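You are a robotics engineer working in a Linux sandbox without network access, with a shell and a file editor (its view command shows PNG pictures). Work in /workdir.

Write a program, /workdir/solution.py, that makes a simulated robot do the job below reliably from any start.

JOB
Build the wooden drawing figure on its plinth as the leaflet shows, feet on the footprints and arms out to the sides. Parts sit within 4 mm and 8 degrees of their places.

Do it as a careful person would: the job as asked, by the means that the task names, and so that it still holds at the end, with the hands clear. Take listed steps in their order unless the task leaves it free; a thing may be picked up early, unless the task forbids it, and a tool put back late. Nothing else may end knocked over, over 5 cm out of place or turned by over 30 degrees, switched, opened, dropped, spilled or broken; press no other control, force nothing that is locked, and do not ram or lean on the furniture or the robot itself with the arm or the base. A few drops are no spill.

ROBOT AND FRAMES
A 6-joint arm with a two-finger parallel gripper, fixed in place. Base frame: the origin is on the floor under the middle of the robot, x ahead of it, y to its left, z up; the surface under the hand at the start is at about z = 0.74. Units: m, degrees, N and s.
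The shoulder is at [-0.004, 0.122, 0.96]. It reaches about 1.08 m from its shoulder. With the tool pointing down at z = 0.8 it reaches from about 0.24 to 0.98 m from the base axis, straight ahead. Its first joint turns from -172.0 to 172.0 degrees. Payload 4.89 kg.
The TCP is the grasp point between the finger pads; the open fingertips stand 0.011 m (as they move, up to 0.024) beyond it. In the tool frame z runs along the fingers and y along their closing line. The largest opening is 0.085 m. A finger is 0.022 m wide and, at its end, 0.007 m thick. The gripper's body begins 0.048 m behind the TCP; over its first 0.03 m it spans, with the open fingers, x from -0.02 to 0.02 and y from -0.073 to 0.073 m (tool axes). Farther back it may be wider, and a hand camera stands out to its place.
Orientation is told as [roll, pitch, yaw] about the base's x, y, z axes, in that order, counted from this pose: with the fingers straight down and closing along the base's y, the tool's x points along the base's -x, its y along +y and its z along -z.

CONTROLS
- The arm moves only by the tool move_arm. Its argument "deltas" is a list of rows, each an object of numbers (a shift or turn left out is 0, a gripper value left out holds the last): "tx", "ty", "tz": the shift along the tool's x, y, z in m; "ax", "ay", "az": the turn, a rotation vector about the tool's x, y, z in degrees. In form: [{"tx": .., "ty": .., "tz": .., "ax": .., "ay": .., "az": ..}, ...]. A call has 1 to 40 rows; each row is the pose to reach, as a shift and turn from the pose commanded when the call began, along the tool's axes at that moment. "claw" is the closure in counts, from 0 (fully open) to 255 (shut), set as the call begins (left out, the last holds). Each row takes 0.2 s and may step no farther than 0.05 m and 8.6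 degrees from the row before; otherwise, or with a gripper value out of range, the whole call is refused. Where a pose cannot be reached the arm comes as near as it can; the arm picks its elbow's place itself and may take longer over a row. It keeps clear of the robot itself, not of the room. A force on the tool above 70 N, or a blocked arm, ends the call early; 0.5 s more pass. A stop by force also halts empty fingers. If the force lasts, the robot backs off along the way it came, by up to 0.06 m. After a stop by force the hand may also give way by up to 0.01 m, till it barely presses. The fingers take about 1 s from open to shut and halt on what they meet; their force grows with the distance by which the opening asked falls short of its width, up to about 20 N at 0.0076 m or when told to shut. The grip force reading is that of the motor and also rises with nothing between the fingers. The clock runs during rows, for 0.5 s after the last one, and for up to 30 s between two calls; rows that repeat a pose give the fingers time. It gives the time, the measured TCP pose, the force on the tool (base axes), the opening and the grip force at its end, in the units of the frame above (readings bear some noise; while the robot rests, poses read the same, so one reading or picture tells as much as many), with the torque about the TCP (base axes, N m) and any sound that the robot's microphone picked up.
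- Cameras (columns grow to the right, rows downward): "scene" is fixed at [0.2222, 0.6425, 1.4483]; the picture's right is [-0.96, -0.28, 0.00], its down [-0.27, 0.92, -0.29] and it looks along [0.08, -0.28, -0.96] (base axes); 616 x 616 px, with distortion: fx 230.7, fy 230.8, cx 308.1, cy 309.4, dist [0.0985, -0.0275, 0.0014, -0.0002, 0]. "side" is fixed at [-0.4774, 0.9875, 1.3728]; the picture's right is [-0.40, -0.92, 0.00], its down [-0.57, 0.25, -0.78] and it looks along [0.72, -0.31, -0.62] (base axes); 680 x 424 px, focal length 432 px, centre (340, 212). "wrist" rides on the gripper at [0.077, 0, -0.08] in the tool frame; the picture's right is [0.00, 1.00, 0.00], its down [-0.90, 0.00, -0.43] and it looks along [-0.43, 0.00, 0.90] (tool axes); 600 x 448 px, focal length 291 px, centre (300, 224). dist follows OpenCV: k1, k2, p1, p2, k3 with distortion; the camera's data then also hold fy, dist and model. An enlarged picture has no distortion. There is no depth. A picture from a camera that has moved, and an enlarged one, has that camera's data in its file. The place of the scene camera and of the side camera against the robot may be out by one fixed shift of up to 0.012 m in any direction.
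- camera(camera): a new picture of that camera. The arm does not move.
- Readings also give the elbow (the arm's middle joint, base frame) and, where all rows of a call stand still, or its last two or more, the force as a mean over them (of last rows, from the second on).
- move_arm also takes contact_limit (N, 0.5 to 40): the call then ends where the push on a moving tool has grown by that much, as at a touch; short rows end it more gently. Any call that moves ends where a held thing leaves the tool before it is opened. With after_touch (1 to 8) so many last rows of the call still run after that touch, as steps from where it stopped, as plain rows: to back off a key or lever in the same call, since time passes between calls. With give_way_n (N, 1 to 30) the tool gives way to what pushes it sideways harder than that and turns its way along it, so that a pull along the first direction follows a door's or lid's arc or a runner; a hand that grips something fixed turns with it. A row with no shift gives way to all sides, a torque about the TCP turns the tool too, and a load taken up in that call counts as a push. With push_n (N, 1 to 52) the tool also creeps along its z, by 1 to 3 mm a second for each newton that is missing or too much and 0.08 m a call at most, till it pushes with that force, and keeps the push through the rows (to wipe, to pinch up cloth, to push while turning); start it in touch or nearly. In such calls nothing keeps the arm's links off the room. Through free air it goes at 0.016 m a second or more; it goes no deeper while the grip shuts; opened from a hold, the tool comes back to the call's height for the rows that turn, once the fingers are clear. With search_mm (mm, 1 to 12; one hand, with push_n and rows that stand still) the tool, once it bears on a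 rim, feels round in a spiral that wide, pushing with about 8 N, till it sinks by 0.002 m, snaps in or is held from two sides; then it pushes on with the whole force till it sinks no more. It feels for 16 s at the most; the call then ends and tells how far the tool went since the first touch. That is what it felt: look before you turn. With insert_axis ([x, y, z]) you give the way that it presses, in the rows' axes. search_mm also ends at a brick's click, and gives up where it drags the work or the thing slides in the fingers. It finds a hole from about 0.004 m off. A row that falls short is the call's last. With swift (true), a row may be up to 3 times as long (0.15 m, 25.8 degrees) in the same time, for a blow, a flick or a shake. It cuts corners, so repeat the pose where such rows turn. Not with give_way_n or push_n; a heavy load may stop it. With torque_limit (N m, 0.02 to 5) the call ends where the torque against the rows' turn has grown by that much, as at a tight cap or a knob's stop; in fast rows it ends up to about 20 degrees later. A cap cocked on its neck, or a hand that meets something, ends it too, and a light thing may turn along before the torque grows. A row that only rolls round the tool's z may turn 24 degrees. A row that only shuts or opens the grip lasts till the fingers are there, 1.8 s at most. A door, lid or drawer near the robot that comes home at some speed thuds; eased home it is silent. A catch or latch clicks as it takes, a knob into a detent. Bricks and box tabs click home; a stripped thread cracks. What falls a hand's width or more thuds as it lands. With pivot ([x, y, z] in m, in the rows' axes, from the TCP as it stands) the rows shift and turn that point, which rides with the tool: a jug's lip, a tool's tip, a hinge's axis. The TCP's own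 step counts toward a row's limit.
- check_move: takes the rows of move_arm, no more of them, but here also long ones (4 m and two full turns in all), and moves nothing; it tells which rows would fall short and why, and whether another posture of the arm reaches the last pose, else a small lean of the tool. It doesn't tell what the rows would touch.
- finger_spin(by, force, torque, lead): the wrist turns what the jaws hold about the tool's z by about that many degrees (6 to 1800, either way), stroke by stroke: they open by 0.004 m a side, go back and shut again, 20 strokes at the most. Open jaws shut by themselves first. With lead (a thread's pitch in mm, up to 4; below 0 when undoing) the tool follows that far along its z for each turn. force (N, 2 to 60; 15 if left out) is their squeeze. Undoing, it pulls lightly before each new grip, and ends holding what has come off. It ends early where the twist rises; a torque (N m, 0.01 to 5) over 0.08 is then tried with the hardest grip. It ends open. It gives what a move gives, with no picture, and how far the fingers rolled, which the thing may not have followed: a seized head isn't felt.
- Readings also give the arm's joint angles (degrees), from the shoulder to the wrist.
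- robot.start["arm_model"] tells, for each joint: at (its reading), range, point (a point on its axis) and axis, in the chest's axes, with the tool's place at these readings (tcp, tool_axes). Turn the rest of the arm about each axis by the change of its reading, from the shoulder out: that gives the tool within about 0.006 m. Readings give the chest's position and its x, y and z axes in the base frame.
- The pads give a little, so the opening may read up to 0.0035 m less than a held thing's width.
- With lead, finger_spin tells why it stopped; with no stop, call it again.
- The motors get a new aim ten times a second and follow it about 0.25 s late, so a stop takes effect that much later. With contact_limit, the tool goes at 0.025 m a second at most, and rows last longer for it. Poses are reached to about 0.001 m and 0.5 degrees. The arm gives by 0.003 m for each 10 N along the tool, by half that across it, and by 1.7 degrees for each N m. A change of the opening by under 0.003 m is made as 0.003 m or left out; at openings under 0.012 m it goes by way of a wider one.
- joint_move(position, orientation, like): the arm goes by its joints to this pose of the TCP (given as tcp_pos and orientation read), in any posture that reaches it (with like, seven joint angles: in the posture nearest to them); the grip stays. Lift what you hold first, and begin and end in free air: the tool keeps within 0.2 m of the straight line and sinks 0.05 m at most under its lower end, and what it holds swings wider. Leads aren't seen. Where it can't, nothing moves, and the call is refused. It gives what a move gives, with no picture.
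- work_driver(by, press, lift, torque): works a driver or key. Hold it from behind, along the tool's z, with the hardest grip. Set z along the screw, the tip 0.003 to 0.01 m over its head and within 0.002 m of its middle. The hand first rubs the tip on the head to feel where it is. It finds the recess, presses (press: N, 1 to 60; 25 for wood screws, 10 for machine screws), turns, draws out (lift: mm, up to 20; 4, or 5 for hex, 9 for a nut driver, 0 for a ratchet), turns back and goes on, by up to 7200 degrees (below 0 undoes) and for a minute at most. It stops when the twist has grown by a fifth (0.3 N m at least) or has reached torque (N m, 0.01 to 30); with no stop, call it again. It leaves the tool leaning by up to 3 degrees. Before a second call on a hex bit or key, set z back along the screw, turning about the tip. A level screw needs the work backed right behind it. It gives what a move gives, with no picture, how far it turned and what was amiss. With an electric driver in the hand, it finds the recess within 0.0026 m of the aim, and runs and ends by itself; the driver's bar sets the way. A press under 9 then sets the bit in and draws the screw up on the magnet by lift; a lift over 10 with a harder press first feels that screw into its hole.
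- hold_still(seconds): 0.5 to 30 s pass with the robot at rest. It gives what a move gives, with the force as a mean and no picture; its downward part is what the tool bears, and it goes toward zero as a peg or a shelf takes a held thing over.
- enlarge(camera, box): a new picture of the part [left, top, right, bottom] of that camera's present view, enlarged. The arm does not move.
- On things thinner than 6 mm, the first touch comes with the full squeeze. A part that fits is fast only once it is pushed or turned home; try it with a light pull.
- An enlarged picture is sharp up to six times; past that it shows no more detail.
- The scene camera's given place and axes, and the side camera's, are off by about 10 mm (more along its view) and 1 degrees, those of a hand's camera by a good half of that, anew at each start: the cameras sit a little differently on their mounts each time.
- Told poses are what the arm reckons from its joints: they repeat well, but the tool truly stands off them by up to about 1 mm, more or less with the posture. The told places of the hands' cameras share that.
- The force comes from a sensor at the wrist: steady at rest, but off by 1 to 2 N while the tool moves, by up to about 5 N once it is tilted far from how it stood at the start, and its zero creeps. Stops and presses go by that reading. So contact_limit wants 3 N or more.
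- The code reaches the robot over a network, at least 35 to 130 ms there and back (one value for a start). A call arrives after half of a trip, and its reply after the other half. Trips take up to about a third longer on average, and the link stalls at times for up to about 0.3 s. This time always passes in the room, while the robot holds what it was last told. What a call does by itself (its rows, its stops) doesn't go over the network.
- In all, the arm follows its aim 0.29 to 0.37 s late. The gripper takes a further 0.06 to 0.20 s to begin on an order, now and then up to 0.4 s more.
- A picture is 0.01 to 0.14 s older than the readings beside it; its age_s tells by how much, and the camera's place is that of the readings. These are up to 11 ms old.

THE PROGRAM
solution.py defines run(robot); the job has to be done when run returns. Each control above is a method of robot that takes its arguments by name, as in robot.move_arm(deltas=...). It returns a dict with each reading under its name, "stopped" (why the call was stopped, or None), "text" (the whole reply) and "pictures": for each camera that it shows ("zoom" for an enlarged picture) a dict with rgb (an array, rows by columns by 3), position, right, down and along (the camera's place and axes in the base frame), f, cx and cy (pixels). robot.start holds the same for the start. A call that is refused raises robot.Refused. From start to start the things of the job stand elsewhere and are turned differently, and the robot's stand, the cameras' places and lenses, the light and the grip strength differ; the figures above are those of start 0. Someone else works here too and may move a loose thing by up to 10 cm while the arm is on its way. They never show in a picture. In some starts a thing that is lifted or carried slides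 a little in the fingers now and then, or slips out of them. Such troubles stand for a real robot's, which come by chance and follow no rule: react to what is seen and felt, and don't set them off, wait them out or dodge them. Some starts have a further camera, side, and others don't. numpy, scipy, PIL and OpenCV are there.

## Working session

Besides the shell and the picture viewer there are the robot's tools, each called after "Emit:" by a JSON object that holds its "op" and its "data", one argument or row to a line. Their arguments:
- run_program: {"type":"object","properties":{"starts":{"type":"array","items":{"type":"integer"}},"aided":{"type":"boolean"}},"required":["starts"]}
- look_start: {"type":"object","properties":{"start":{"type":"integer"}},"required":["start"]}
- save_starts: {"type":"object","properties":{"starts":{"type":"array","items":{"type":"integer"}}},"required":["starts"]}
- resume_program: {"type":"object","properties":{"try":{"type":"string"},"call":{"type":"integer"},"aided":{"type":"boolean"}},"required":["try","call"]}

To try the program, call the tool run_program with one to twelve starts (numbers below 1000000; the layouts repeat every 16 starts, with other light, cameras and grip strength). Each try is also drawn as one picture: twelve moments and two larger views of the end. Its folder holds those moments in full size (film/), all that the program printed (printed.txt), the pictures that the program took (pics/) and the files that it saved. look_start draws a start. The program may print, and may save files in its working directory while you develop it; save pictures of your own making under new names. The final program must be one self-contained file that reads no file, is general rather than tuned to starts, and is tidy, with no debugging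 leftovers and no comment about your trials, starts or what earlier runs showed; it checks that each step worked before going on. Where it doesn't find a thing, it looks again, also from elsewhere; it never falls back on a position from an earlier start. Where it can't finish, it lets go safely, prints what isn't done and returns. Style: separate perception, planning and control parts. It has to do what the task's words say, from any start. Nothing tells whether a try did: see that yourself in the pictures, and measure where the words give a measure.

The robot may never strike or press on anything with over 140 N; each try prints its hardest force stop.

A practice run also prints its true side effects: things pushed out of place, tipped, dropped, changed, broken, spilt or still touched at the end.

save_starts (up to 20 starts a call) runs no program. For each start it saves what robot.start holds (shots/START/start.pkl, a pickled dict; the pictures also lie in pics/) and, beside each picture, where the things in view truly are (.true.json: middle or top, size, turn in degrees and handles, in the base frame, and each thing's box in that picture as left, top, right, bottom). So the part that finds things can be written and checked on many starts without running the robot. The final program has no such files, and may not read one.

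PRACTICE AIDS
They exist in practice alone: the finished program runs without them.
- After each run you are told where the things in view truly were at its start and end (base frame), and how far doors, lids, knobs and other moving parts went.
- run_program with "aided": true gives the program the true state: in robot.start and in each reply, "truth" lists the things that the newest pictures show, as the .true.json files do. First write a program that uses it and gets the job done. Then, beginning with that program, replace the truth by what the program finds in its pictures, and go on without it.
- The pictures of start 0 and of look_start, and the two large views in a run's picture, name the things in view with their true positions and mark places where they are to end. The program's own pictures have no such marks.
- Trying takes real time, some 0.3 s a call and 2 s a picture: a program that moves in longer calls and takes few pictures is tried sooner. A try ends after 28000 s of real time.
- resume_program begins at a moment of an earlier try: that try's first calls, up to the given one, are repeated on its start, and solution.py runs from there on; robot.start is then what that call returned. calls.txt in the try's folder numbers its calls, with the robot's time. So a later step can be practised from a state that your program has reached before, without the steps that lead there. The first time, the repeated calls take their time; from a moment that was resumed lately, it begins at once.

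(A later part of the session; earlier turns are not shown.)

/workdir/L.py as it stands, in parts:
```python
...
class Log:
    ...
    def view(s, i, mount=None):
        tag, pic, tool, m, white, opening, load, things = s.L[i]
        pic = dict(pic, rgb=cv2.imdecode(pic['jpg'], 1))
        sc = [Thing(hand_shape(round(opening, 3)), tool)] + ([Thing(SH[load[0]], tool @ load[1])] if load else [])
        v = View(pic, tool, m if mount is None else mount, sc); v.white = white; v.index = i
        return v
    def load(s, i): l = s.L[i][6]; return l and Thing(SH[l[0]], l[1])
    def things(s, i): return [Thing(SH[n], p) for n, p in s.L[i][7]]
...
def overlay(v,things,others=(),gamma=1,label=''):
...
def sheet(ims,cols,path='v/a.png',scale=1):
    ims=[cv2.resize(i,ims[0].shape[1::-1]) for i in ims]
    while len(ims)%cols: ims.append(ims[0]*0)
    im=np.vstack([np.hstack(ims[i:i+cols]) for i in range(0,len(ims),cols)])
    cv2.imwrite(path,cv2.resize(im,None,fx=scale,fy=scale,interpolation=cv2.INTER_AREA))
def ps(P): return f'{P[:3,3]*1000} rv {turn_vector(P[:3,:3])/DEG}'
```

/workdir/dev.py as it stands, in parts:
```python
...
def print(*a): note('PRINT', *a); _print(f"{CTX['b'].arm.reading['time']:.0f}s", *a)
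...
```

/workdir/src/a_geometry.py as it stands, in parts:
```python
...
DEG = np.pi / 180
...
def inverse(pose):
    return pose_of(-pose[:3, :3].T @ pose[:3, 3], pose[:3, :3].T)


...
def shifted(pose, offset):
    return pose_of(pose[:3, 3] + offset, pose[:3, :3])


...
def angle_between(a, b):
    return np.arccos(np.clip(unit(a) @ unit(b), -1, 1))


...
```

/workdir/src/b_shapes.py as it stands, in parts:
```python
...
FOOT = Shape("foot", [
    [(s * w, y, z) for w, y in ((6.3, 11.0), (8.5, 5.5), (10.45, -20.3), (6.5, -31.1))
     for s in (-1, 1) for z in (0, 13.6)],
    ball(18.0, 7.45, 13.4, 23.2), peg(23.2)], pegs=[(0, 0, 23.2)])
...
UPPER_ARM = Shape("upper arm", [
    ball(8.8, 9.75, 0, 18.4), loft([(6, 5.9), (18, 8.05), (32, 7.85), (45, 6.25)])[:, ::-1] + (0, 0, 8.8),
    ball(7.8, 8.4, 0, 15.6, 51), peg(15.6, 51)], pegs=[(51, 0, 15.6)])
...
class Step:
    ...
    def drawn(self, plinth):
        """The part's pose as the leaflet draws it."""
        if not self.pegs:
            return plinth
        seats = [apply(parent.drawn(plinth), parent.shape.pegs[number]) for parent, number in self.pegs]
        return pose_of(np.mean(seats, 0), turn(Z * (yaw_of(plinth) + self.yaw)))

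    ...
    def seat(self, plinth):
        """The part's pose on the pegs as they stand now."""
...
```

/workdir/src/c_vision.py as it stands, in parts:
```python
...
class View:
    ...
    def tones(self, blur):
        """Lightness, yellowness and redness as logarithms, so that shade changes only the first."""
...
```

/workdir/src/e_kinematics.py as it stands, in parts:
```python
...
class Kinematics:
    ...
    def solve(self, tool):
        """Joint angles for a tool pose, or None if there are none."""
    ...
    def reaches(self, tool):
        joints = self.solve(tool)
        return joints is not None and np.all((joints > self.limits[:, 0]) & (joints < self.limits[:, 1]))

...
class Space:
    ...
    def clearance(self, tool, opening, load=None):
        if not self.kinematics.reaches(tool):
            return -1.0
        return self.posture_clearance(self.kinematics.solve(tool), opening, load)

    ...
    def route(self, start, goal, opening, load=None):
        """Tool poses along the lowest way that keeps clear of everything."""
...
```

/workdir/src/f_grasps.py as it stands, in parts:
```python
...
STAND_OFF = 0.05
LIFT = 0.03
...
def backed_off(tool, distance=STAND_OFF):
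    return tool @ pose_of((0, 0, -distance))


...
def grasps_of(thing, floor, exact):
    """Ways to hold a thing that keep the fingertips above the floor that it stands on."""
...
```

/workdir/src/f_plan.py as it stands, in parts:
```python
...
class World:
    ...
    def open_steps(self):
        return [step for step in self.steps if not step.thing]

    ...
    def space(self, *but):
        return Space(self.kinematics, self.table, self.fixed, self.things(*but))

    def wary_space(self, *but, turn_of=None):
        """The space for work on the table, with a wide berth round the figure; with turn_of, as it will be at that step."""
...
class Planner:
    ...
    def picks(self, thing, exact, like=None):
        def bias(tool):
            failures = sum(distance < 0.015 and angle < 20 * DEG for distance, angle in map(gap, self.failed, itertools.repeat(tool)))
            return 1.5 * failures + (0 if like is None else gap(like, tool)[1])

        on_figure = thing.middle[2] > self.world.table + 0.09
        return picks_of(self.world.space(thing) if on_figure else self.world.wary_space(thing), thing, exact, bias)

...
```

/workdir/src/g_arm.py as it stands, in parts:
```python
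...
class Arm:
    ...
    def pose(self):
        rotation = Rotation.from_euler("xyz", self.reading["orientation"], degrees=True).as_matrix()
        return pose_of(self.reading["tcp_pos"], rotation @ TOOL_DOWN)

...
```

Emit:
{"op": "run_program", "data": {
  "starts": [44,47,33,34]
}}

```text
start 44: the program ran to its end; ended at 672 s after 406 calls; force stops 0; side effects: none; picture: runs/016_start44/film.png
truly, at the start (base frame, m): wooden foot middle [0.31, 0.936, 0.757], turned 74.0 degrees; wooden foot middle [0.235, 0.971, 0.757], turned 81.0 degrees; wooden shin middle [0.221, 0.679, 0.775], turned 99.0 degrees; wooden shin middle [0.306, 0.75, 0.787], turned 177.0 degrees; wooden thigh middle [0.442, 0.81, 0.779], turned 16.0 degrees; wooden thigh middle [0.526, 0.623, 0.779], turned 137.0 degrees; wooden pelvis middle [-0.002, 0.8, 0.767], turned 64.0 degrees; wooden chest middle [0.021, 0.983, 0.779], turned 112.0 degrees; wooden head middle [0.083, 0.767, 0.76], turned 130.0 degrees; wooden upper arm middle [0.087, 0.848, 0.753], turned 112.0 degrees; wooden upper arm middle [0.298, 0.554, 0.753], turned 35.0 degrees; wooden forearm middle [0.388, 0.644, 0.787], turned -38.0 degrees; wooden forearm middle [0.467, 0.658, 0.787], turned -38.0 degrees
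truly, at the end (base frame, m): wooden foot middle [0.288, 0.953, 0.757], turned 72.0 degrees; wooden foot middle [0.235, 0.971, 0.757], turned 81.0 degrees; wooden shin middle [0.221, 0.679, 0.775], turned 99.0 degrees; wooden shin middle [0.306, 0.75, 0.787], turned 177.0 degrees; wooden thigh middle [0.442, 0.81, 0.779], turned 16.0 degrees; wooden thigh middle [0.526, 0.623, 0.779], turned 137.0 degrees; wooden pelvis middle [-0.002, 0.8, 0.767], turned 64.0 degrees; wooden chest middle [0.119, 0.654, 0.779], turned 0.0 degrees; wooden head middle [0.083, 0.767, 0.76], turned 130.0 degrees; wooden upper arm middle [0.087, 0.848, 0.753], turned 112.0 degrees; wooden upper arm middle [0.298, 0.554, 0.753], turned 35.0 degrees; wooden forearm middle [0.388, 0.644, 0.787], turned -38.0 degrees; wooden forearm middle [0.467, 0.658, 0.787], turned -38.0 degrees
163s Trouble: the foot slipped out of the fingers.
210s Trouble: there is no way to take a foot to its place.
245s Trouble: there is no way to take a foot to its place.
284s Trouble: there is no way to take a foot to its place.
322s Trouble: there is no way to take a foot to its place.
360s Trouble: there is no way to take a foot to its place.
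398s Trouble: there is no way to take a foot to its place.
436s Trouble: there is no way to take a foot to its place.
474s Trouble: there is no way to take a foot to its place.
513s Trouble: there is no way to take a foot to its place.
551s Trouble: there is no way to take a foot to its place.
590s Trouble: there is no way to take a foot to its place.
628s Trouble: there is no way to take a foot to its place.
667s Trouble: there is no way to take a foot to its place.
672s Not done: right foot, left foot, right shin, left shin, right thigh, left thigh, pelvis, chest, head, right upper arm, left upper arm, right forearm, left forearm

start 47: the program ran to its end; ended at 651 s after 403 calls; force stops 0; side effects: none; picture: runs/016_start47/film.png
truly, at the start (base frame, m): wooden foot middle [0.442, 0.569, 0.757], turned -58.0 degrees; wooden foot middle [0.421, 0.354, 0.757], turned 148.0 degrees; wooden shin middle [0.694, 0.11, 0.775], turned -178.0 degrees; wooden shin middle [0.537, 0.005, 0.775], turned 83.0 degrees; wooden thigh middle [0.716, 0.29, 0.779], turned 68.0 degrees; wooden thigh middle [0.703, 0.159, 0.779], turned -9.0 degrees; wooden pelvis middle [0.711, 0.41, 0.767], turned 19.0 degrees; wooden chest middle [0.573, 0.492, 0.779], turned -142.0 degrees; wooden head middle [0.614, 0.073, 0.772], turned -78.0 degrees; wooden upper arm middle [0.411, 0.121, 0.753], turned 124.0 degrees; wooden upper arm middle [0.506, 0.153, 0.753], turned -148.0 degrees; wooden forearm middle [0.594, 0.118, 0.787], turned -90.0 degrees; wooden forearm middle [0.654, 0.065, 0.787], turned -90.0 degrees; figure plinth middle [0.595, 0.36, 0.755], turned -90.0 degrees
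truly, at the end (base frame, m): wooden foot middle [0.592, 0.375, 0.777], turned -90.0 degrees; wooden foot middle [0.593, 0.345, 0.777], turned -90.0 degrees; wooden shin middle [0.602, 0.345, 0.818], turned 47.0 degrees; wooden shin middle [0.602, 0.375, 0.818], turned 158.0 degrees; wooden thigh middle [0.603, 0.345, 0.882], turned 9.0 degrees; wooden thigh middle [0.602, 0.375, 0.882], turned -130.0 degrees; wooden pelvis middle [0.602, 0.36, 0.938], turned -89.0 degrees; wooden chest middle [0.603, 0.36, 0.993], turned 90.0 degrees; wooden head middle [0.603, 0.36, 1.042], turned -137.0 degrees; wooden upper arm middle [0.603, 0.299, 1.002], turned -90.0 degrees; wooden upper arm middle [0.603, 0.422, 1.002], turned 90.0 degrees; wooden forearm middle [0.603, 0.268, 1.036], turned 90.0 degrees; wooden forearm middle [0.603, 0.452, 1.036], turned -92.0 degrees; figure plinth middle [0.595, 0.36, 0.755], turned -90.0 degrees; peg board middle [0.624, 0.144, 0.751], turned -90.0 degrees
651s The figure is built.

start 33: the program ran to its end; ended at 648 s after 411 calls; force stops 0; side effects: none; picture: runs/016_start33/film.png
truly, at the start (base frame, m): wooden foot middle [0.713, 0.417, 0.757], turned 109.0 degrees; wooden foot middle [0.737, 0.546, 0.757], turned 167.0 degrees; wooden shin middle [0.432, 0.407, 0.775], turned -39.0 degrees; wooden shin middle [0.475, 0.149, 0.775], turned -59.0 degrees; wooden thigh middle [0.713, 0.325, 0.779], turned -107.0 degrees; wooden thigh middle [0.489, 0.423, 0.779], turned 122.0 degrees; wooden pelvis middle [0.569, 0.583, 0.767], turned -26.0 degrees; wooden chest middle [0.379, 0.486, 0.779], turned 125.0 degrees; wooden head middle [0.731, 0.263, 0.76], turned -99.0 degrees; wooden upper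 arm middle [0.409, 0.66, 0.753], turned -171.0 degrees; wooden upper arm middle [0.498, 0.211, 0.753], turned -38.0 degrees; wooden forearm middle [0.588, 0.249, 0.787], turned -90.0 degrees; wooden forearm middle [0.647, 0.195, 0.787], turned -90.0 degrees; peg board middle [0.618, 0.275, 0.751], turned -90.0 degrees; figure plinth middle [0.595, 0.46, 0.755], turned -90.0 degrees
truly, at the end (base frame, m): wooden foot middle [0.592, 0.445, 0.777], turned -90.0 degrees; wooden foot middle [0.592, 0.475, 0.777], turned -90.0 degrees; wooden shin middle [0.603, 0.476, 0.818], turned 67.0 degrees; wooden shin middle [0.602, 0.445, 0.818], turned 45.0 degrees; wooden thigh middle [0.602, 0.446, 0.882], turned 88.0 degrees; wooden thigh middle [0.603, 0.476, 0.882], turned -73.0 degrees; wooden pelvis middle [0.602, 0.46, 0.938], turned -91.0 degrees; wooden chest middle [0.602, 0.46, 0.993], turned -90.0 degrees; wooden head middle [0.602, 0.46, 1.042], turned -23.0 degrees; wooden upper arm middle [0.603, 0.522, 1.002], turned 90.0 degrees; wooden upper arm middle [0.602, 0.398, 1.002], turned -90.0 degrees; wooden forearm middle [0.603, 0.552, 1.036], turned -90.0 degrees; wooden forearm middle [0.603, 0.368, 1.036], turned 90.0 degrees; peg board middle [0.618, 0.275, 0.751], turned -90.0 degrees
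648s The figure is built.

start 34: the program ran to its end; ended at 1791 s after 997 calls; force stops 0; side effects: none; picture: runs/016_start34/film.png
truly, at the start (base frame, m): wooden foot middle [0.041, 0.722, 0.757], turned 25.0 degrees; wooden foot middle [0.096, 0.747, 0.757], turned 64.0 degrees; wooden shin middle [0.372, 0.806, 0.775], turned 144.0 degrees; wooden shin middle [0.447, 0.433, 0.775], turned -38.0 degrees; wooden thigh middle [0.53, 0.609, 0.779], turned -170.0 degrees; wooden thigh middle [0.395, 0.732, 0.779], turned 119.0 degrees; wooden pelvis middle [0.094, 0.646, 0.767], turned -162.0 degrees; wooden chest middle [0.252, 0.865, 0.779], turned 96.0 degrees; wooden head middle [0.387, 0.503, 0.76], turned 23.0 degrees; wooden upper arm middle [0.472, 0.704, 0.753], turned 29.0 degrees; wooden upper arm middle [0.233, 0.54, 0.753], turned 172.0 degrees; wooden forearm middle [0.435, 0.547, 0.787], turned -45.0 degrees; wooden forearm middle [0.515, 0.552, 0.787], turned -45.0 degrees; figure plinth middle [0.272, 0.71, 0.755], turned -45.0 degrees
truly, at the end (base frame, m): wooden foot middle [0.26, 0.72, 0.777], turned -45.0 degrees; wooden foot middle [0.281, 0.698, 0.777], turned -44.0 degrees; wooden shin middle [0.267, 0.727, 0.818], turned 159.0 degrees; wooden shin middle [0.288, 0.705, 0.818], turned -83.0 degrees; wooden thigh middle [0.267, 0.726, 0.882], turned -154.0 degrees; wooden thigh middle [0.288, 0.705, 0.882], turned -16.0 degrees; wooden pelvis middle [0.278, 0.715, 0.938], turned -46.0 degrees; wooden chest middle [0.278, 0.715, 0.993], turned 135.0 degrees; wooden head middle [0.278, 0.715, 1.042], turned -54.0 degrees; wooden upper arm middle [0.043, 0.831, 0.753], turned -180.0 degrees;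 wooden upper arm middle [0.313, 0.534, 0.753], turned 168.0 degrees; wooden forearm middle [0.435, 0.547, 0.787], turned -45.0 degrees; wooden forearm middle [0.515, 0.552, 0.787], turned -45.0 degrees
184s The left foot has slid in the fingers.
526s Trouble: the upper arm is not where it was.
1790s Not done: right upper arm, left upper arm, right forearm, left forearm
```

```bash
cd /workdir; sed -n '16,48p' runs/016_start44/notes.txt | cut -c1-200; echo; grep -n "upper arm is not" runs/016_start34/notes.txt; grep -E "=====|PRINT|SLID|STOP|gone|found" runs/016_start34/notes.txt | cut -c1-170 | head -36
```

```text
[94|62] found ['pelvis', 'chest', 'head', 'foot', 'foot', 'thigh', 'thigh', 'upper arm', 'upper arm', 'forearm', 'forearm', 'shin', 'shin']
[94|62] found []
[94|62] ===== stage chest [0.02 0.98 0.77] cost 2.21 lean 20 -> 19 w 0.0332 to [0.12 0.65 0.74]
[117|64]   locate [62, 63] chest [ 0.09 -0.02  0.07] [-0.02 -0.01  0.1 ] 0.9 0.91
[120|65]   locate [62, 63, 64] chest [-0.    0.01  0.05] [ 0.   -0.08 -0.01] 0.9 0.9
[125|65]   grip True 0.0328 0.0332 F [0.35 1.18 2.27]
[133|66]   held 65 tight [ 0.22  0.07 -0.15] [0.12 0.23 0.01] perp 0.21 ray -0.36 0.81 255
[133|66]   held 65 loose [ 0.59  0.07 -0.34] [0.15 0.8  0.03] perp 0.66 ray -0.99 0.84 263
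[138|66]   STOP stopped in row 11: the force on the tool changed by as much  [] 0.0328 [117.3 653.7 789.9] [-1.2 -0.9  0.4]
[138|66]   release F [-1.2 -0.9  0.4]
[142|66] ===== right foot [0.31 0.94 0.75] cost 3.84 lean 20 -> 19 w 0.042100000000000005 to [0.23 0.83 0.76]
[151|68]   locate [66, 67] foot [-0.62 -0.26  0.06] [0.07 0.07 0.15] 0.93 0.98
[154|70]   locate [66, 67, 69] foot [-0.05  0.02  0.02] [ 0.04  0.05 -0.07] 0.91 0.9
[159|70]   grip True 0.0421 0.0421 F [-0.4   0.53  0.65]
[163|70]   STOP stopped in row 5: the held thing left the tool; the commande [] 0.002 [302.4 912.7 821.1] [-0.5  0.7  0.2]
[163|70] PRINT Trouble: the foot slipped out of the fingers.
[163|70] REVIEW [0.3  0.91 0.82]
[174|72] search [0.24 0.82 0.74]
[210|82] ident [79, 80, 81] [0.29 0.95] foot:0.52
[210|82] found ['foot']
[210|82] found []
[210|82] PRINT Trouble: there is no way to take a foot to its place.
[210|82] REVIEW [0.01 0.74 1.15]
[221|84] search [0.24 0.82 0.74]
[245|91] found []
[245|91] PRINT Trouble: there is no way to take a foot to its place.
[245|91] REVIEW [0.32 0.73 1.15]
[259|93] search [0.24 0.82 0.74]
[284|100] found []
[284|100] PRINT Trouble: there is no way to take a foot to its place.
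[284|100] REVIEW [0.32 0.73 1.15]
[297|102] search [0.24 0.82 0.74]
[322|109] found []

124:[526|152] PRINT Trouble: the upper arm is not where it was.
[100|62] found ['chest', 'pelvis', 'head', 'foot', 'foot', 'thigh', 'thigh', 'upper arm', 'upper arm', 'forearm', 'shin', 'forearm', 'shin']
[100|62] found []
[100|62] ===== right foot [0.04 0.72 0.75] cost 0.42 lean 0 -> 0 w 0.042100000000000005 to [0.27 0.73 0.76]
[152|70] ===== left foot [0.09 0.75 0.75] cost 0.65 lean 0 -> 0 w 0.042100000000000005 to [0.29 0.71 0.76]
[184|77]   SLID [-5.64  0.47 10.78] rv [ -0.85 -21.33   2.65] 0.83
[184|77] PRINT The left foot has slid in the fingers.
[198|78] ===== left foot [0.1  0.79 0.75] cost 0.43 lean 0 -> 0 w 0.042100000000000005 to [0.29 0.7  0.76]
[231|87] ===== right shin [0.37 0.81 0.77] cost 0.00 lean 0 -> 0 w 0.0183 to [0.27 0.73 0.78]
[269|96] ===== left shin [0.45 0.43 0.77] cost 0.02 lean 0 -> 0 w 0.0183 to [0.29 0.7  0.78]
[312|105] ===== right thigh [0.53 0.61 0.78] cost 0.00 lean 0 -> 0 w 0.024 to [0.27 0.73 0.84]
[351|114] ===== left thigh [0.4  0.73 0.78] cost 0.07 lean 0 -> 0 w 0.024 to [0.29 0.7  0.84]
[395|123] ===== pelvis [0.09 0.65 0.76] cost 0.14 lean 0 -> 0 w 0.032600000000000004 to [0.28 0.72 0.91]
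[436|132] ===== chest [0.25 0.87 0.77] cost 0.39 lean 0 -> 0 w 0.0332 to [0.28 0.72 0.96]
[480|141] ===== head [0.39 0.5  0.76] cost 0.00 lean 0 -> 0 w 0.0293 to [0.28 0.72 1.02]
[519|150] ===== stage upper arm [0.23 0.54 0.75] cost 0.63 lean 0 -> 0 w 0.016100000000000003 to [0.11 0.79 0.74]
[526|152] PRINT Trouble: the upper arm is not where it was.
[585|167] found ['upper arm']
[585|167] found []
[585|167] ===== stage upper arm [0.47 0.7  0.75] cost 0.83 lean 0 -> 0 w 0.016100000000000003 to [0.07 0.84 0.74]
[622|171]   STOP stopped in row 10: the force on the tool changed by as much  [] 0.0156 [ 43.1 829.8 765.2] [ 0.8 -0.5  1.1]
[626|171] ===== stage upper arm [0.04 0.83 0.75] cost 0.83 lean 0 -> 0 w 0.016100000000000003 to [0.   0.79 0.74]
[652|176]   STOP stopped in row 11: the force on the tool changed by as much  [] 0.0156 [ 24.9 791.8 765.3] [0.1 0.1 0.6]
[656|176] ===== stage upper arm [0.03 0.79 0.75] cost 0.83 lean 0 -> 0 w 0.016100000000000003 to [0.07 0.84 0.74]
[680|181]   STOP stopped in row 10: the force on the tool changed by as much  [] 0.0156 [ 42.5 829.7 765.6] [0.  0.5 0.5]
[684|181] ===== stage upper arm [0.04 0.83 0.75] cost 0.83 lean 0 -> 0 w 0.016100000000000003 to [0.   0.78 0.74]
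[711|186]   STOP stopped in row 10: the force on the tool changed by as much  [] 0.0156 [ 25.5 791.5 765. ] [-0.4 -0.4  0.8]
[716|186] ===== stage upper arm [0.02 0.79 0.75] cost 0.83 lean 0 -> 0 w 0.016100000000000003 to [0.07 0.84 0.74]
[742|191]   STOP stopped in row 10: the force on the tool changed by as much  [] 0.0156 [ 43.3 829.9 765.5] [0.4 0.1 0.8]
[747|191] ===== stage upper arm [0.04 0.83 0.75] cost 0.84 lean 0 -> 0 w 0.016100000000000003 to [0.05 0.79 0.74]
[771|196]   STOP stopped in row 12: the force on the tool changed by as much  [] 0.0156 [ 23.4 792.3 765.1] [-0.2 -0.2  0.6]
[776|196] ===== stage upper arm [0.02 0.79 0.75] cost 0.83 lean 0 -> 0 w 0.016100000000000003 to [0.07 0.84 0.74]
[800|201]   STOP stopped in row 11: the force on the tool changed by as much  [] 0.0156 [ 44.3 830.9 765.2] [0.5 0.1 1.1]
[804|201] ===== stage upper arm [0.05 0.83 0.75] cost 0.86 lean 0 -> 0 w 0.016100000000000003 to [0.01 0.78 0.74]
[832|206]   STOP stopped in row 10: the force on the tool changed by as much  [] 0.0156 [ 25.8 790.3 765.3] [ 0.3 -0.4  1.2]
[836|206] ===== stage upper arm [0.02 0.79 0.75] cost 0.83 lean 0 -> 0 w 0.016100000000000003 to [0.06 0.85 0.74]
[865|211]   STOP stopped in row 11: the force on the tool changed by as much  [] 0.0161 [ 43.1 829.3 766. ] [ 0.1 -0.4  0.8]
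```

```bash
cd /workdir; cat >> L.py <<'EOF'
def world_at(g,i):
    w=World(g.kin); w.table=g.misc['table']; w.fixed=g.misc['fixed']; w.spots=g.misc['spots']; w.margins=g.misc['margins']
    T=g.things(i); P=T[0].pose
    for st in w.steps:
        for t in T:
            if t.shape is st.shape and np.linalg.norm(t.pose[:3,3]-st.drawn(P)[:3,3])<.012 and not st.thing: st.thing=t; T.remove(t); break
    w.loose=T
    return w
def why(space,tool,grasp):
    k=space.kinematics; out=[]
    for p in (tool, backed_off(tool), shifted(tool, Z*LIFT), backed_off(tool, STAND_OFF/2)):
        j=k.solve(p)
        out.append('far' if j is None else 'lim'+str(np.nonzero((j<=k.limits[:,0])|(j>=k.limits[:,1]))[0]) if not k.reaches(p) else '%.1f'%(1000*space.clearance(p,grasp.opening)))
    return out
EOF
cat > q.py <<'EOF'
from L import *
g=Log('016_start34'); w=world_at(g,167); pl=Planner(w); st=w.open_steps[0]; print(st.name, ps(inverse(st.drawn(w.plinth))@st.seat(w.plinth)))
t=[t for t in w.loose if t.shape is UPPER_ARM][0]
for c,gr in pl.picks(t,True):
    tool=st.seat(w.plinth)@gr.tool; print(round(c,2),ps(gr.tool),why(w.space(t),tool,gr), w.kinematics.solve(tool) is not None and w.kinematics.solve(tool)/DEG)
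g=Log('016_start44'); w=world_at(g,83); pl=Planner(w)
for t in [t for t in w.loose if t.shape is FOOT]:
    print(ps(t.pose))
    for gr in grasps_of(t,w.table,False):
        y=why(w.wary_space(t),t.pose@gr.tool,gr)
        if 'far' not in y: print('  ',gr.width,round(angle_between((t.pose@gr.tool)[:3,2],-Z)/DEG),y)
EOF
python3 q.py
```

```text
right upper arm [-72.34   0.83   0.29] rv [-0.01  0.1  -0.  ]
0.26 [25.03  0.   25.5 ] rv [  -0.   -179.91   -0.  ] ['-1.7', '0.6', '0.4', '0.4'] [ 61.98  34.59  62.75  97.3   90.18 -72.88]
0.38 [25.03  0.   25.5 ] rv [180.     0.    -0.14] ['-1.7', '0.6', '0.4', '0.4'] [ 61.98  34.59  62.75  97.3   90.18 107.12]
1.89 [24.3   0.   27.71] rv [  -0.   -169.91   -0.  ] ['-1.3', '0.3', '0.6', '0.3'] [ 65.01  37.7   57.    91.16  99.56 -69.56]
1.89 [25.76  0.   27.71] rv [  0.   170.09   0.  ] ['-2.2', '1.2', '0.3', '0.6'] [ 58.82  32.02  67.7  102.12  80.48 -75.85]
1.99 [25.76  0.   27.71] rv [179.33  -0.    15.55] ['-2.2', '1.2', '0.3', '0.6'] [ 58.82  32.02  67.7  102.12  80.48 104.15]
2.67 [22.46  0.   27.55] rv [  0.   160.09   0.  ] ['-1.0', '4.7', '0.4', '2.3'] [ 55.31  29.95  72.93 106.63  70.53 -78.92]
2.77 [22.46  0.   27.55] rv [177.29  -0.    31.12] ['-1.0', '4.7', '0.4', '2.3'] [ 55.31  29.95  72.93 106.63  70.53 101.08]
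3.72 [27.6   0.   27.55] rv [  -0.   -159.91   -0.  ] ['-1.0', '0.3', '0.3', '0.3'] [ 68.09  41.78  50.52  84.06 108.49 -65.43]
[225.95 973.08 738.35] rv [ 0.06 -0.11 81.01]
   0.042100000000000005 20 ['-2.9', '22.3', '6.9', '6.2']
   0.042100000000000005 30 ['-3.3', '22.2', '6.9', '5.9']
   0.042100000000000005 38 ['-16.5', '22.6', '6.9', '0.5']
   0.042100000000000005 45 ['-27.9', '8.4', '-4.6', '-15.5']
   0.042100000000000005 52 ['-30.9', '-10.3', '-20.0', '-25.7']
   0.042100000000000005 58 ['-46.8', '-28.4', '-28.5', '-44.3']
   0.042100000000000005 64 ['-55.1', '-44.9', '-50.6', '-49.4']
   0.042100000000000005 70 ['-70.2', '-53.0', '-55.1', '-61.6']
   0.042100000000000005 20 ['lim[5]', 'lim[5]', 'lim[5]', 'lim[5]']
   0.042100000000000005 30 ['lim[5]', 'lim[5]', 'lim[5]', 'lim[5]']
   0.042100000000000005 38 ['lim[5]', 'lim[5]', 'lim[5]', 'lim[5]']
   0.042100000000000005 45 ['lim[5]', 'lim[5]', 'lim[5]', 'lim[5]']
   0.042100000000000005 52 ['lim[5]', 'lim[5]', 'lim[5]', 'lim[5]']
   0.042100000000000005 58 ['lim[5]', 'lim[5]', 'lim[5]', 'lim[5]']
   0.042100000000000005 64 ['lim[5]', 'lim[5]', 'lim[5]', 'lim[5]']
   0.042100000000000005 70 ['lim[5]', 'lim[5]', 'lim[5]', 'lim[5]']
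[278.24 955.5  739.98] rv [ 0.05 -0.04 72.31]
   0.042100000000000005 20 ['-1.1', '28.5', '21.3', '20.2']
   0.042100000000000005 30 ['-2.5', '29.8', '20.8', '18.6']
   0.042100000000000005 38 ['-17.4', '22.7', '12.0', '1.3']
   0.042100000000000005 45 ['-32.2', '6.2', '-3.7', '-16.0']
   0.042100000000000005 52 ['-32.5', '-8.7', '-19.2', '-31.9']
   0.042100000000000005 58 ['-50.1', '-26.8', '-32.0', '-40.8']
   0.042100000000000005 64 ['-55.0', '-32.2', '-54.3', '-45.5']
   0.042100000000000005 70 ['-68.8', '-51.7', '-54.5', '-60.3']
   0.042100000000000005 20 ['lim[5]', 'lim[5]', 'lim[5]', 'lim[5]']
   0.042100000000000005 30 ['lim[5]', 'lim[5]', 'lim[5]', 'lim[5]']
   0.042100000000000005 38 ['lim[5]', 'lim[5]', 'lim[5]', 'lim[5]']
   0.042100000000000005 45 ['lim[5]', 'lim[5]', 'lim[5]', 'lim[5]']
   0.042100000000000005 52 ['lim[5]', 'lim[5]', 'lim[5]', 'lim[5]']
   0.042100000000000005 58 ['lim[5]', 'lim[5]', 'lim[5]', 'lim[5]']
   0.042100000000000005 64 ['lim[5]', 'lim[5]', 'lim[5]', 'lim[5]']
   0.042100000000000005 70 ['lim[5]', 'lim[5]', 'lim[5]', 'lim[5]']
```

```bash
cd /workdir; grep -n -A14 "===== left foot" runs/016_start34/notes.txt | head -16 | cut -c1-200; for s in 33 47; do grep -A10 "===== left foot" runs/016_start$s/notes.txt | grep -E "held|INSERT" | cut -c1-200; done; cat > q.py <<'EOF'
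from L import *
g=Log('016_start34'); ims=[]
for i in (74,75,76,77):
    v=g.view(i); print(i,g.L[i][0],ps(v.tool)); ims.append(overlay(v,[v.screens[1]],label=i))
sheet(ims,2,scale=.7)
w=world_at(g,74); l=g.load(74); sp=w.space()
for a,b in ((74,75),(75,76)):
    way=sp.route(g.L[a][2],g.L[b][2],.042,l)
    print([ (round(p[2,3]*1000),round(sp.clearance(p,.042,l)*1000)) for p in way])
EOF
python3 q.py
```

```text
28:[152|70] ===== left foot [0.09 0.75 0.75] cost 0.65 lean 0 -> 0 w 0.042100000000000005 to [0.29 0.71 0.76]
29-[164|72]   locate [70, 71] foot [0.3  0.28 0.06] [-0.08 -0.02 -0.02] 0.97 0.98
30-[167|74]   locate [70, 71, 73] foot [-0.01 -0.07  0.03] [-0.09  0.06  0.02] 0.95 0.99
31-[172|74]   grip True 0.042 0.0421 F [-0.03  0.09  0.79]
32-[182|76]   fig [74, 75] plinth state [ 0.25 -0.39  0.19] off [0. 0. 0.] rv [0. 0. 0.] 0.77 870
33-[184|77]   held 76 tight [-0.42  0.11 -0.15] [ 0.52 -0.04  0.73] perp -0.39 ray -0.02 0.79 115
34-[184|77]   held 76 loose [-1.38  0.07  0.99] [0.19 0.34 0.68] perp -0.38 ray 1.48 0.87 127
35-[184|77]   SLID [-5.64  0.47 10.78] rv [ -0.85 -21.33   2.65] 0.83
36-[184|77] PRINT The left foot has slid in the fingers.
37-[188|78]   held 77 tight [-0.06 -0.16 -0.05] [ 0.03 -0.09 -1.6 ] perp -0.33 ray 0.16 0.87 146
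38-[188|78]   held 77 loose [-0.14 -0.14  0.3 ] [-0.17 -0.53 -1.78] perp -0.35 ray 0.56 0.87 145
39-[194|78]   release F [-0.19  0.36  0.57]
40:[198|78] ===== left foot [0.1  0.79 0.75] cost 0.43 lean 0 -> 0 w 0.042100000000000005 to [0.29 0.7  0.76]
41-[202|80]   locate [78, 79] foot [-0.32  1.99  0.49] [0.16 0.01 3.11] 0.96 0.96
42-[204|82]   locate [78, 79, 81] foot [-0.02 -0.01  0.2 ] [ 0.01 -0.01 -0.04] 0.94 1.0
43-[210|82]   grip True 0.042 0.0421 F [-0.26  0.2   0.52]
[183|80]   held 79 tight [-0.27 -0.08  0.21] [-0.03 -0.2   0.42] perp -0.07 ray 0.31 0.94 139
[183|80]   held 79 loose [-0.93 -0.18  1.13] [ 0.02 -0.49  0.31] perp -0.16 ray 1.48 0.97 144
[186|80]   INSERT err [0.54 0.26 0.88] dF tool [ 0.73  0.78 -2.46]
[173|81]   held 80 tight [-0.14  0.09  0.26] [ 0.12 -0.13  0.15] perp 0.03 ray 0.27 0.91 134
[173|81]   held 80 loose [-0.7   0.1   1.06] [-0.07 -0.56  0.08] perp -0.00 ray 1.32 0.91 134
[177|81]   INSERT err [0.22 0.13 0.99] dF tool [ 0.4   0.77 -2.8 ]
74 views_from/aim/fit_on [221.3 701.7 818.9] rv [166.24 -68.69   0.09]
75 views_from/aim/fit_on [313.1 730.  818.9] rv [165.9  -69.4    0.23]
76 check_grasp/fit_on/carry_out [281.5 697.9 814.1] rv [165.9  -69.4    0.23]
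77 check_grasp/set_down/set_aside [100.  789.4 804.7] rv [-176.17   -3.75  -33.44]
[(824, 19), (829, 19), (834, 20), (839, 24), (844, 26), (849, 30), (849, 31), (849, 31), (849, 31), (849, 31), (849, 31), (849, 31), (849, 31), (849, 31), (849, 31), (849, 31), (849, 31), (849, 31), (849, 31), (849, 31), (849, 31), (849, 31), (849, 31), (849, 31), (849, 31), (849, 31), (849, 31), (849, 31), (849, 31), (849, 31), (849, 30), (849, 30), (843, 24), (837, 19), (831, 17), (825, 16), (819, 14)]
[(819, 13), (818, 13), (818, 13), (818, 13), (817, 13), (817, 13), (817, 13), (816, 13), (816, 13), (816, 12), (815, 13), (815, 13), (815, 13), (814, 13), (814, 13)]
```

View /workdir/v/a.png

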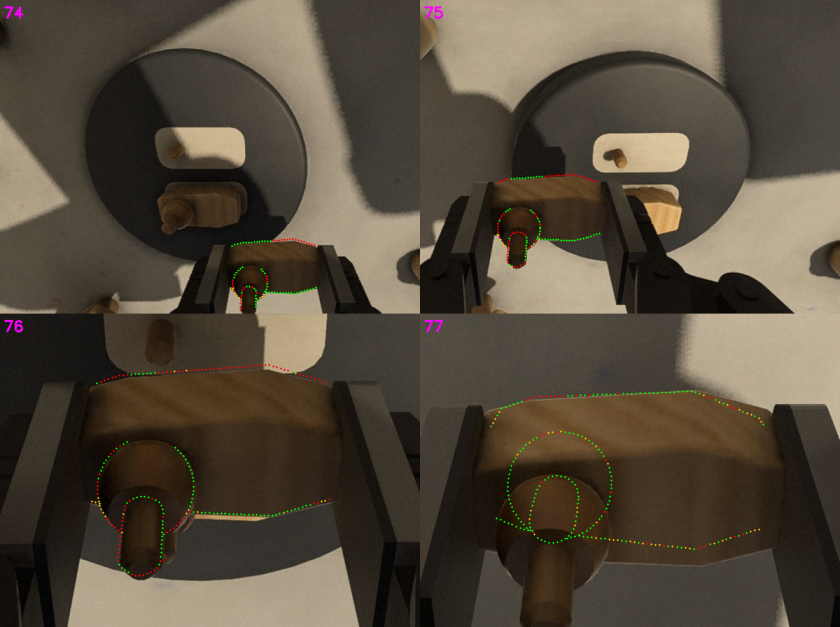

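```bash
cd /workdir; cat > q.py <<'EOF'
from L import *
for r,ids in (('016_start34',(70,74,76,77,100)),('016_start47',(64,80,120)),('016_start33',(64,79,120)),('014_start6',(85,87)),('014_start7',(69,74))):
    g=Log(r)
    for i in ids:
        v=g.view(i); out=[]
        for stride in (1,2,3):
            t=v.tones(.6*stride); t=(t+np.roll(t,int(1.5*stride),0)+np.roll(t,-int(1.5*stride),0))/3
            c=t-np.roll(t,2*stride,1); size=np.sqrt(c[...,0]**2+6*c[...,1]**2+3*c[...,2]**2)
            I=np.exp(t[...,0]+v.white.mean())
            out.append(' '.join('%.3f'%np.median(size[m]) if m.sum()>500 else '  -  ' for m in (I<35,(I>35)&(I<60),(I>60)&(I<100),I>100)))
        print(r[4:],i,round(v.focal),' | '.join(out))
EOF
python3 q.py
```

```text
start34 70 1710   -   0.050 0.048 0.016 |   -   0.041 0.045 0.014 |   -   0.030 0.040 0.011
start34 74 376 0.097 0.078 0.037 0.019 | 0.086 0.097 0.032 0.019 | 0.066 0.124 0.024 0.019
start34 76 1044 0.106 0.054 0.040 0.016 | 0.099 0.048 0.035 0.014 | 0.092 0.041 0.026 0.010
start34 77 1242 0.098 0.058 0.033 0.015 | 0.095 0.055 0.028 0.013 | 0.097 0.050 0.021 0.009
start34 100 1475 0.086 0.057 0.035 0.029 | 0.072 0.052 0.028 0.041 | 0.051 0.042 0.020 0.055
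start47 64 1709 0.083 0.053 0.054 0.013 | 0.075 0.046 0.095 0.011 | 0.058 0.036 0.143 0.009
start47 80 1038 0.105 0.061 0.031 0.015 | 0.103 0.061 0.029 0.014 | 0.128 0.064 0.024 0.012
start47 120 994   -   0.099 0.035 0.014 |   -   0.126 0.036 0.013 |   -     -   0.038 0.010
start33 64 1681 0.061 0.028 0.031 0.022 | 0.067 0.031 0.034 0.025 |   -   0.029 0.019 0.012
start33 79 1074 0.065 0.038 0.026 0.020 | 0.085 0.042 0.031 0.021 | 0.133 0.039 0.026 0.014
start33 120 291 0.050 0.045 0.021 0.010 | 0.056 0.055 0.023 0.011 | 0.061 0.076 0.021 0.010
start6 85 390 0.046 0.047 0.016 0.008 | 0.053 0.074 0.021 0.010 | 0.048 0.101 0.021 0.010
start6 87 1377 0.050 0.029 0.012   -   | 0.067 0.037 0.013   -   | 0.096 0.043 0.012   -  
start7 69 1430   -   0.046 0.021 0.014 |   -   0.056 0.022 0.014 |   -   0.062 0.021 0.012
start7 74 525 0.074 0.048 0.022 0.009 | 0.083 0.056 0.022 0.010 | 0.093 0.071 0.021 0.010
```

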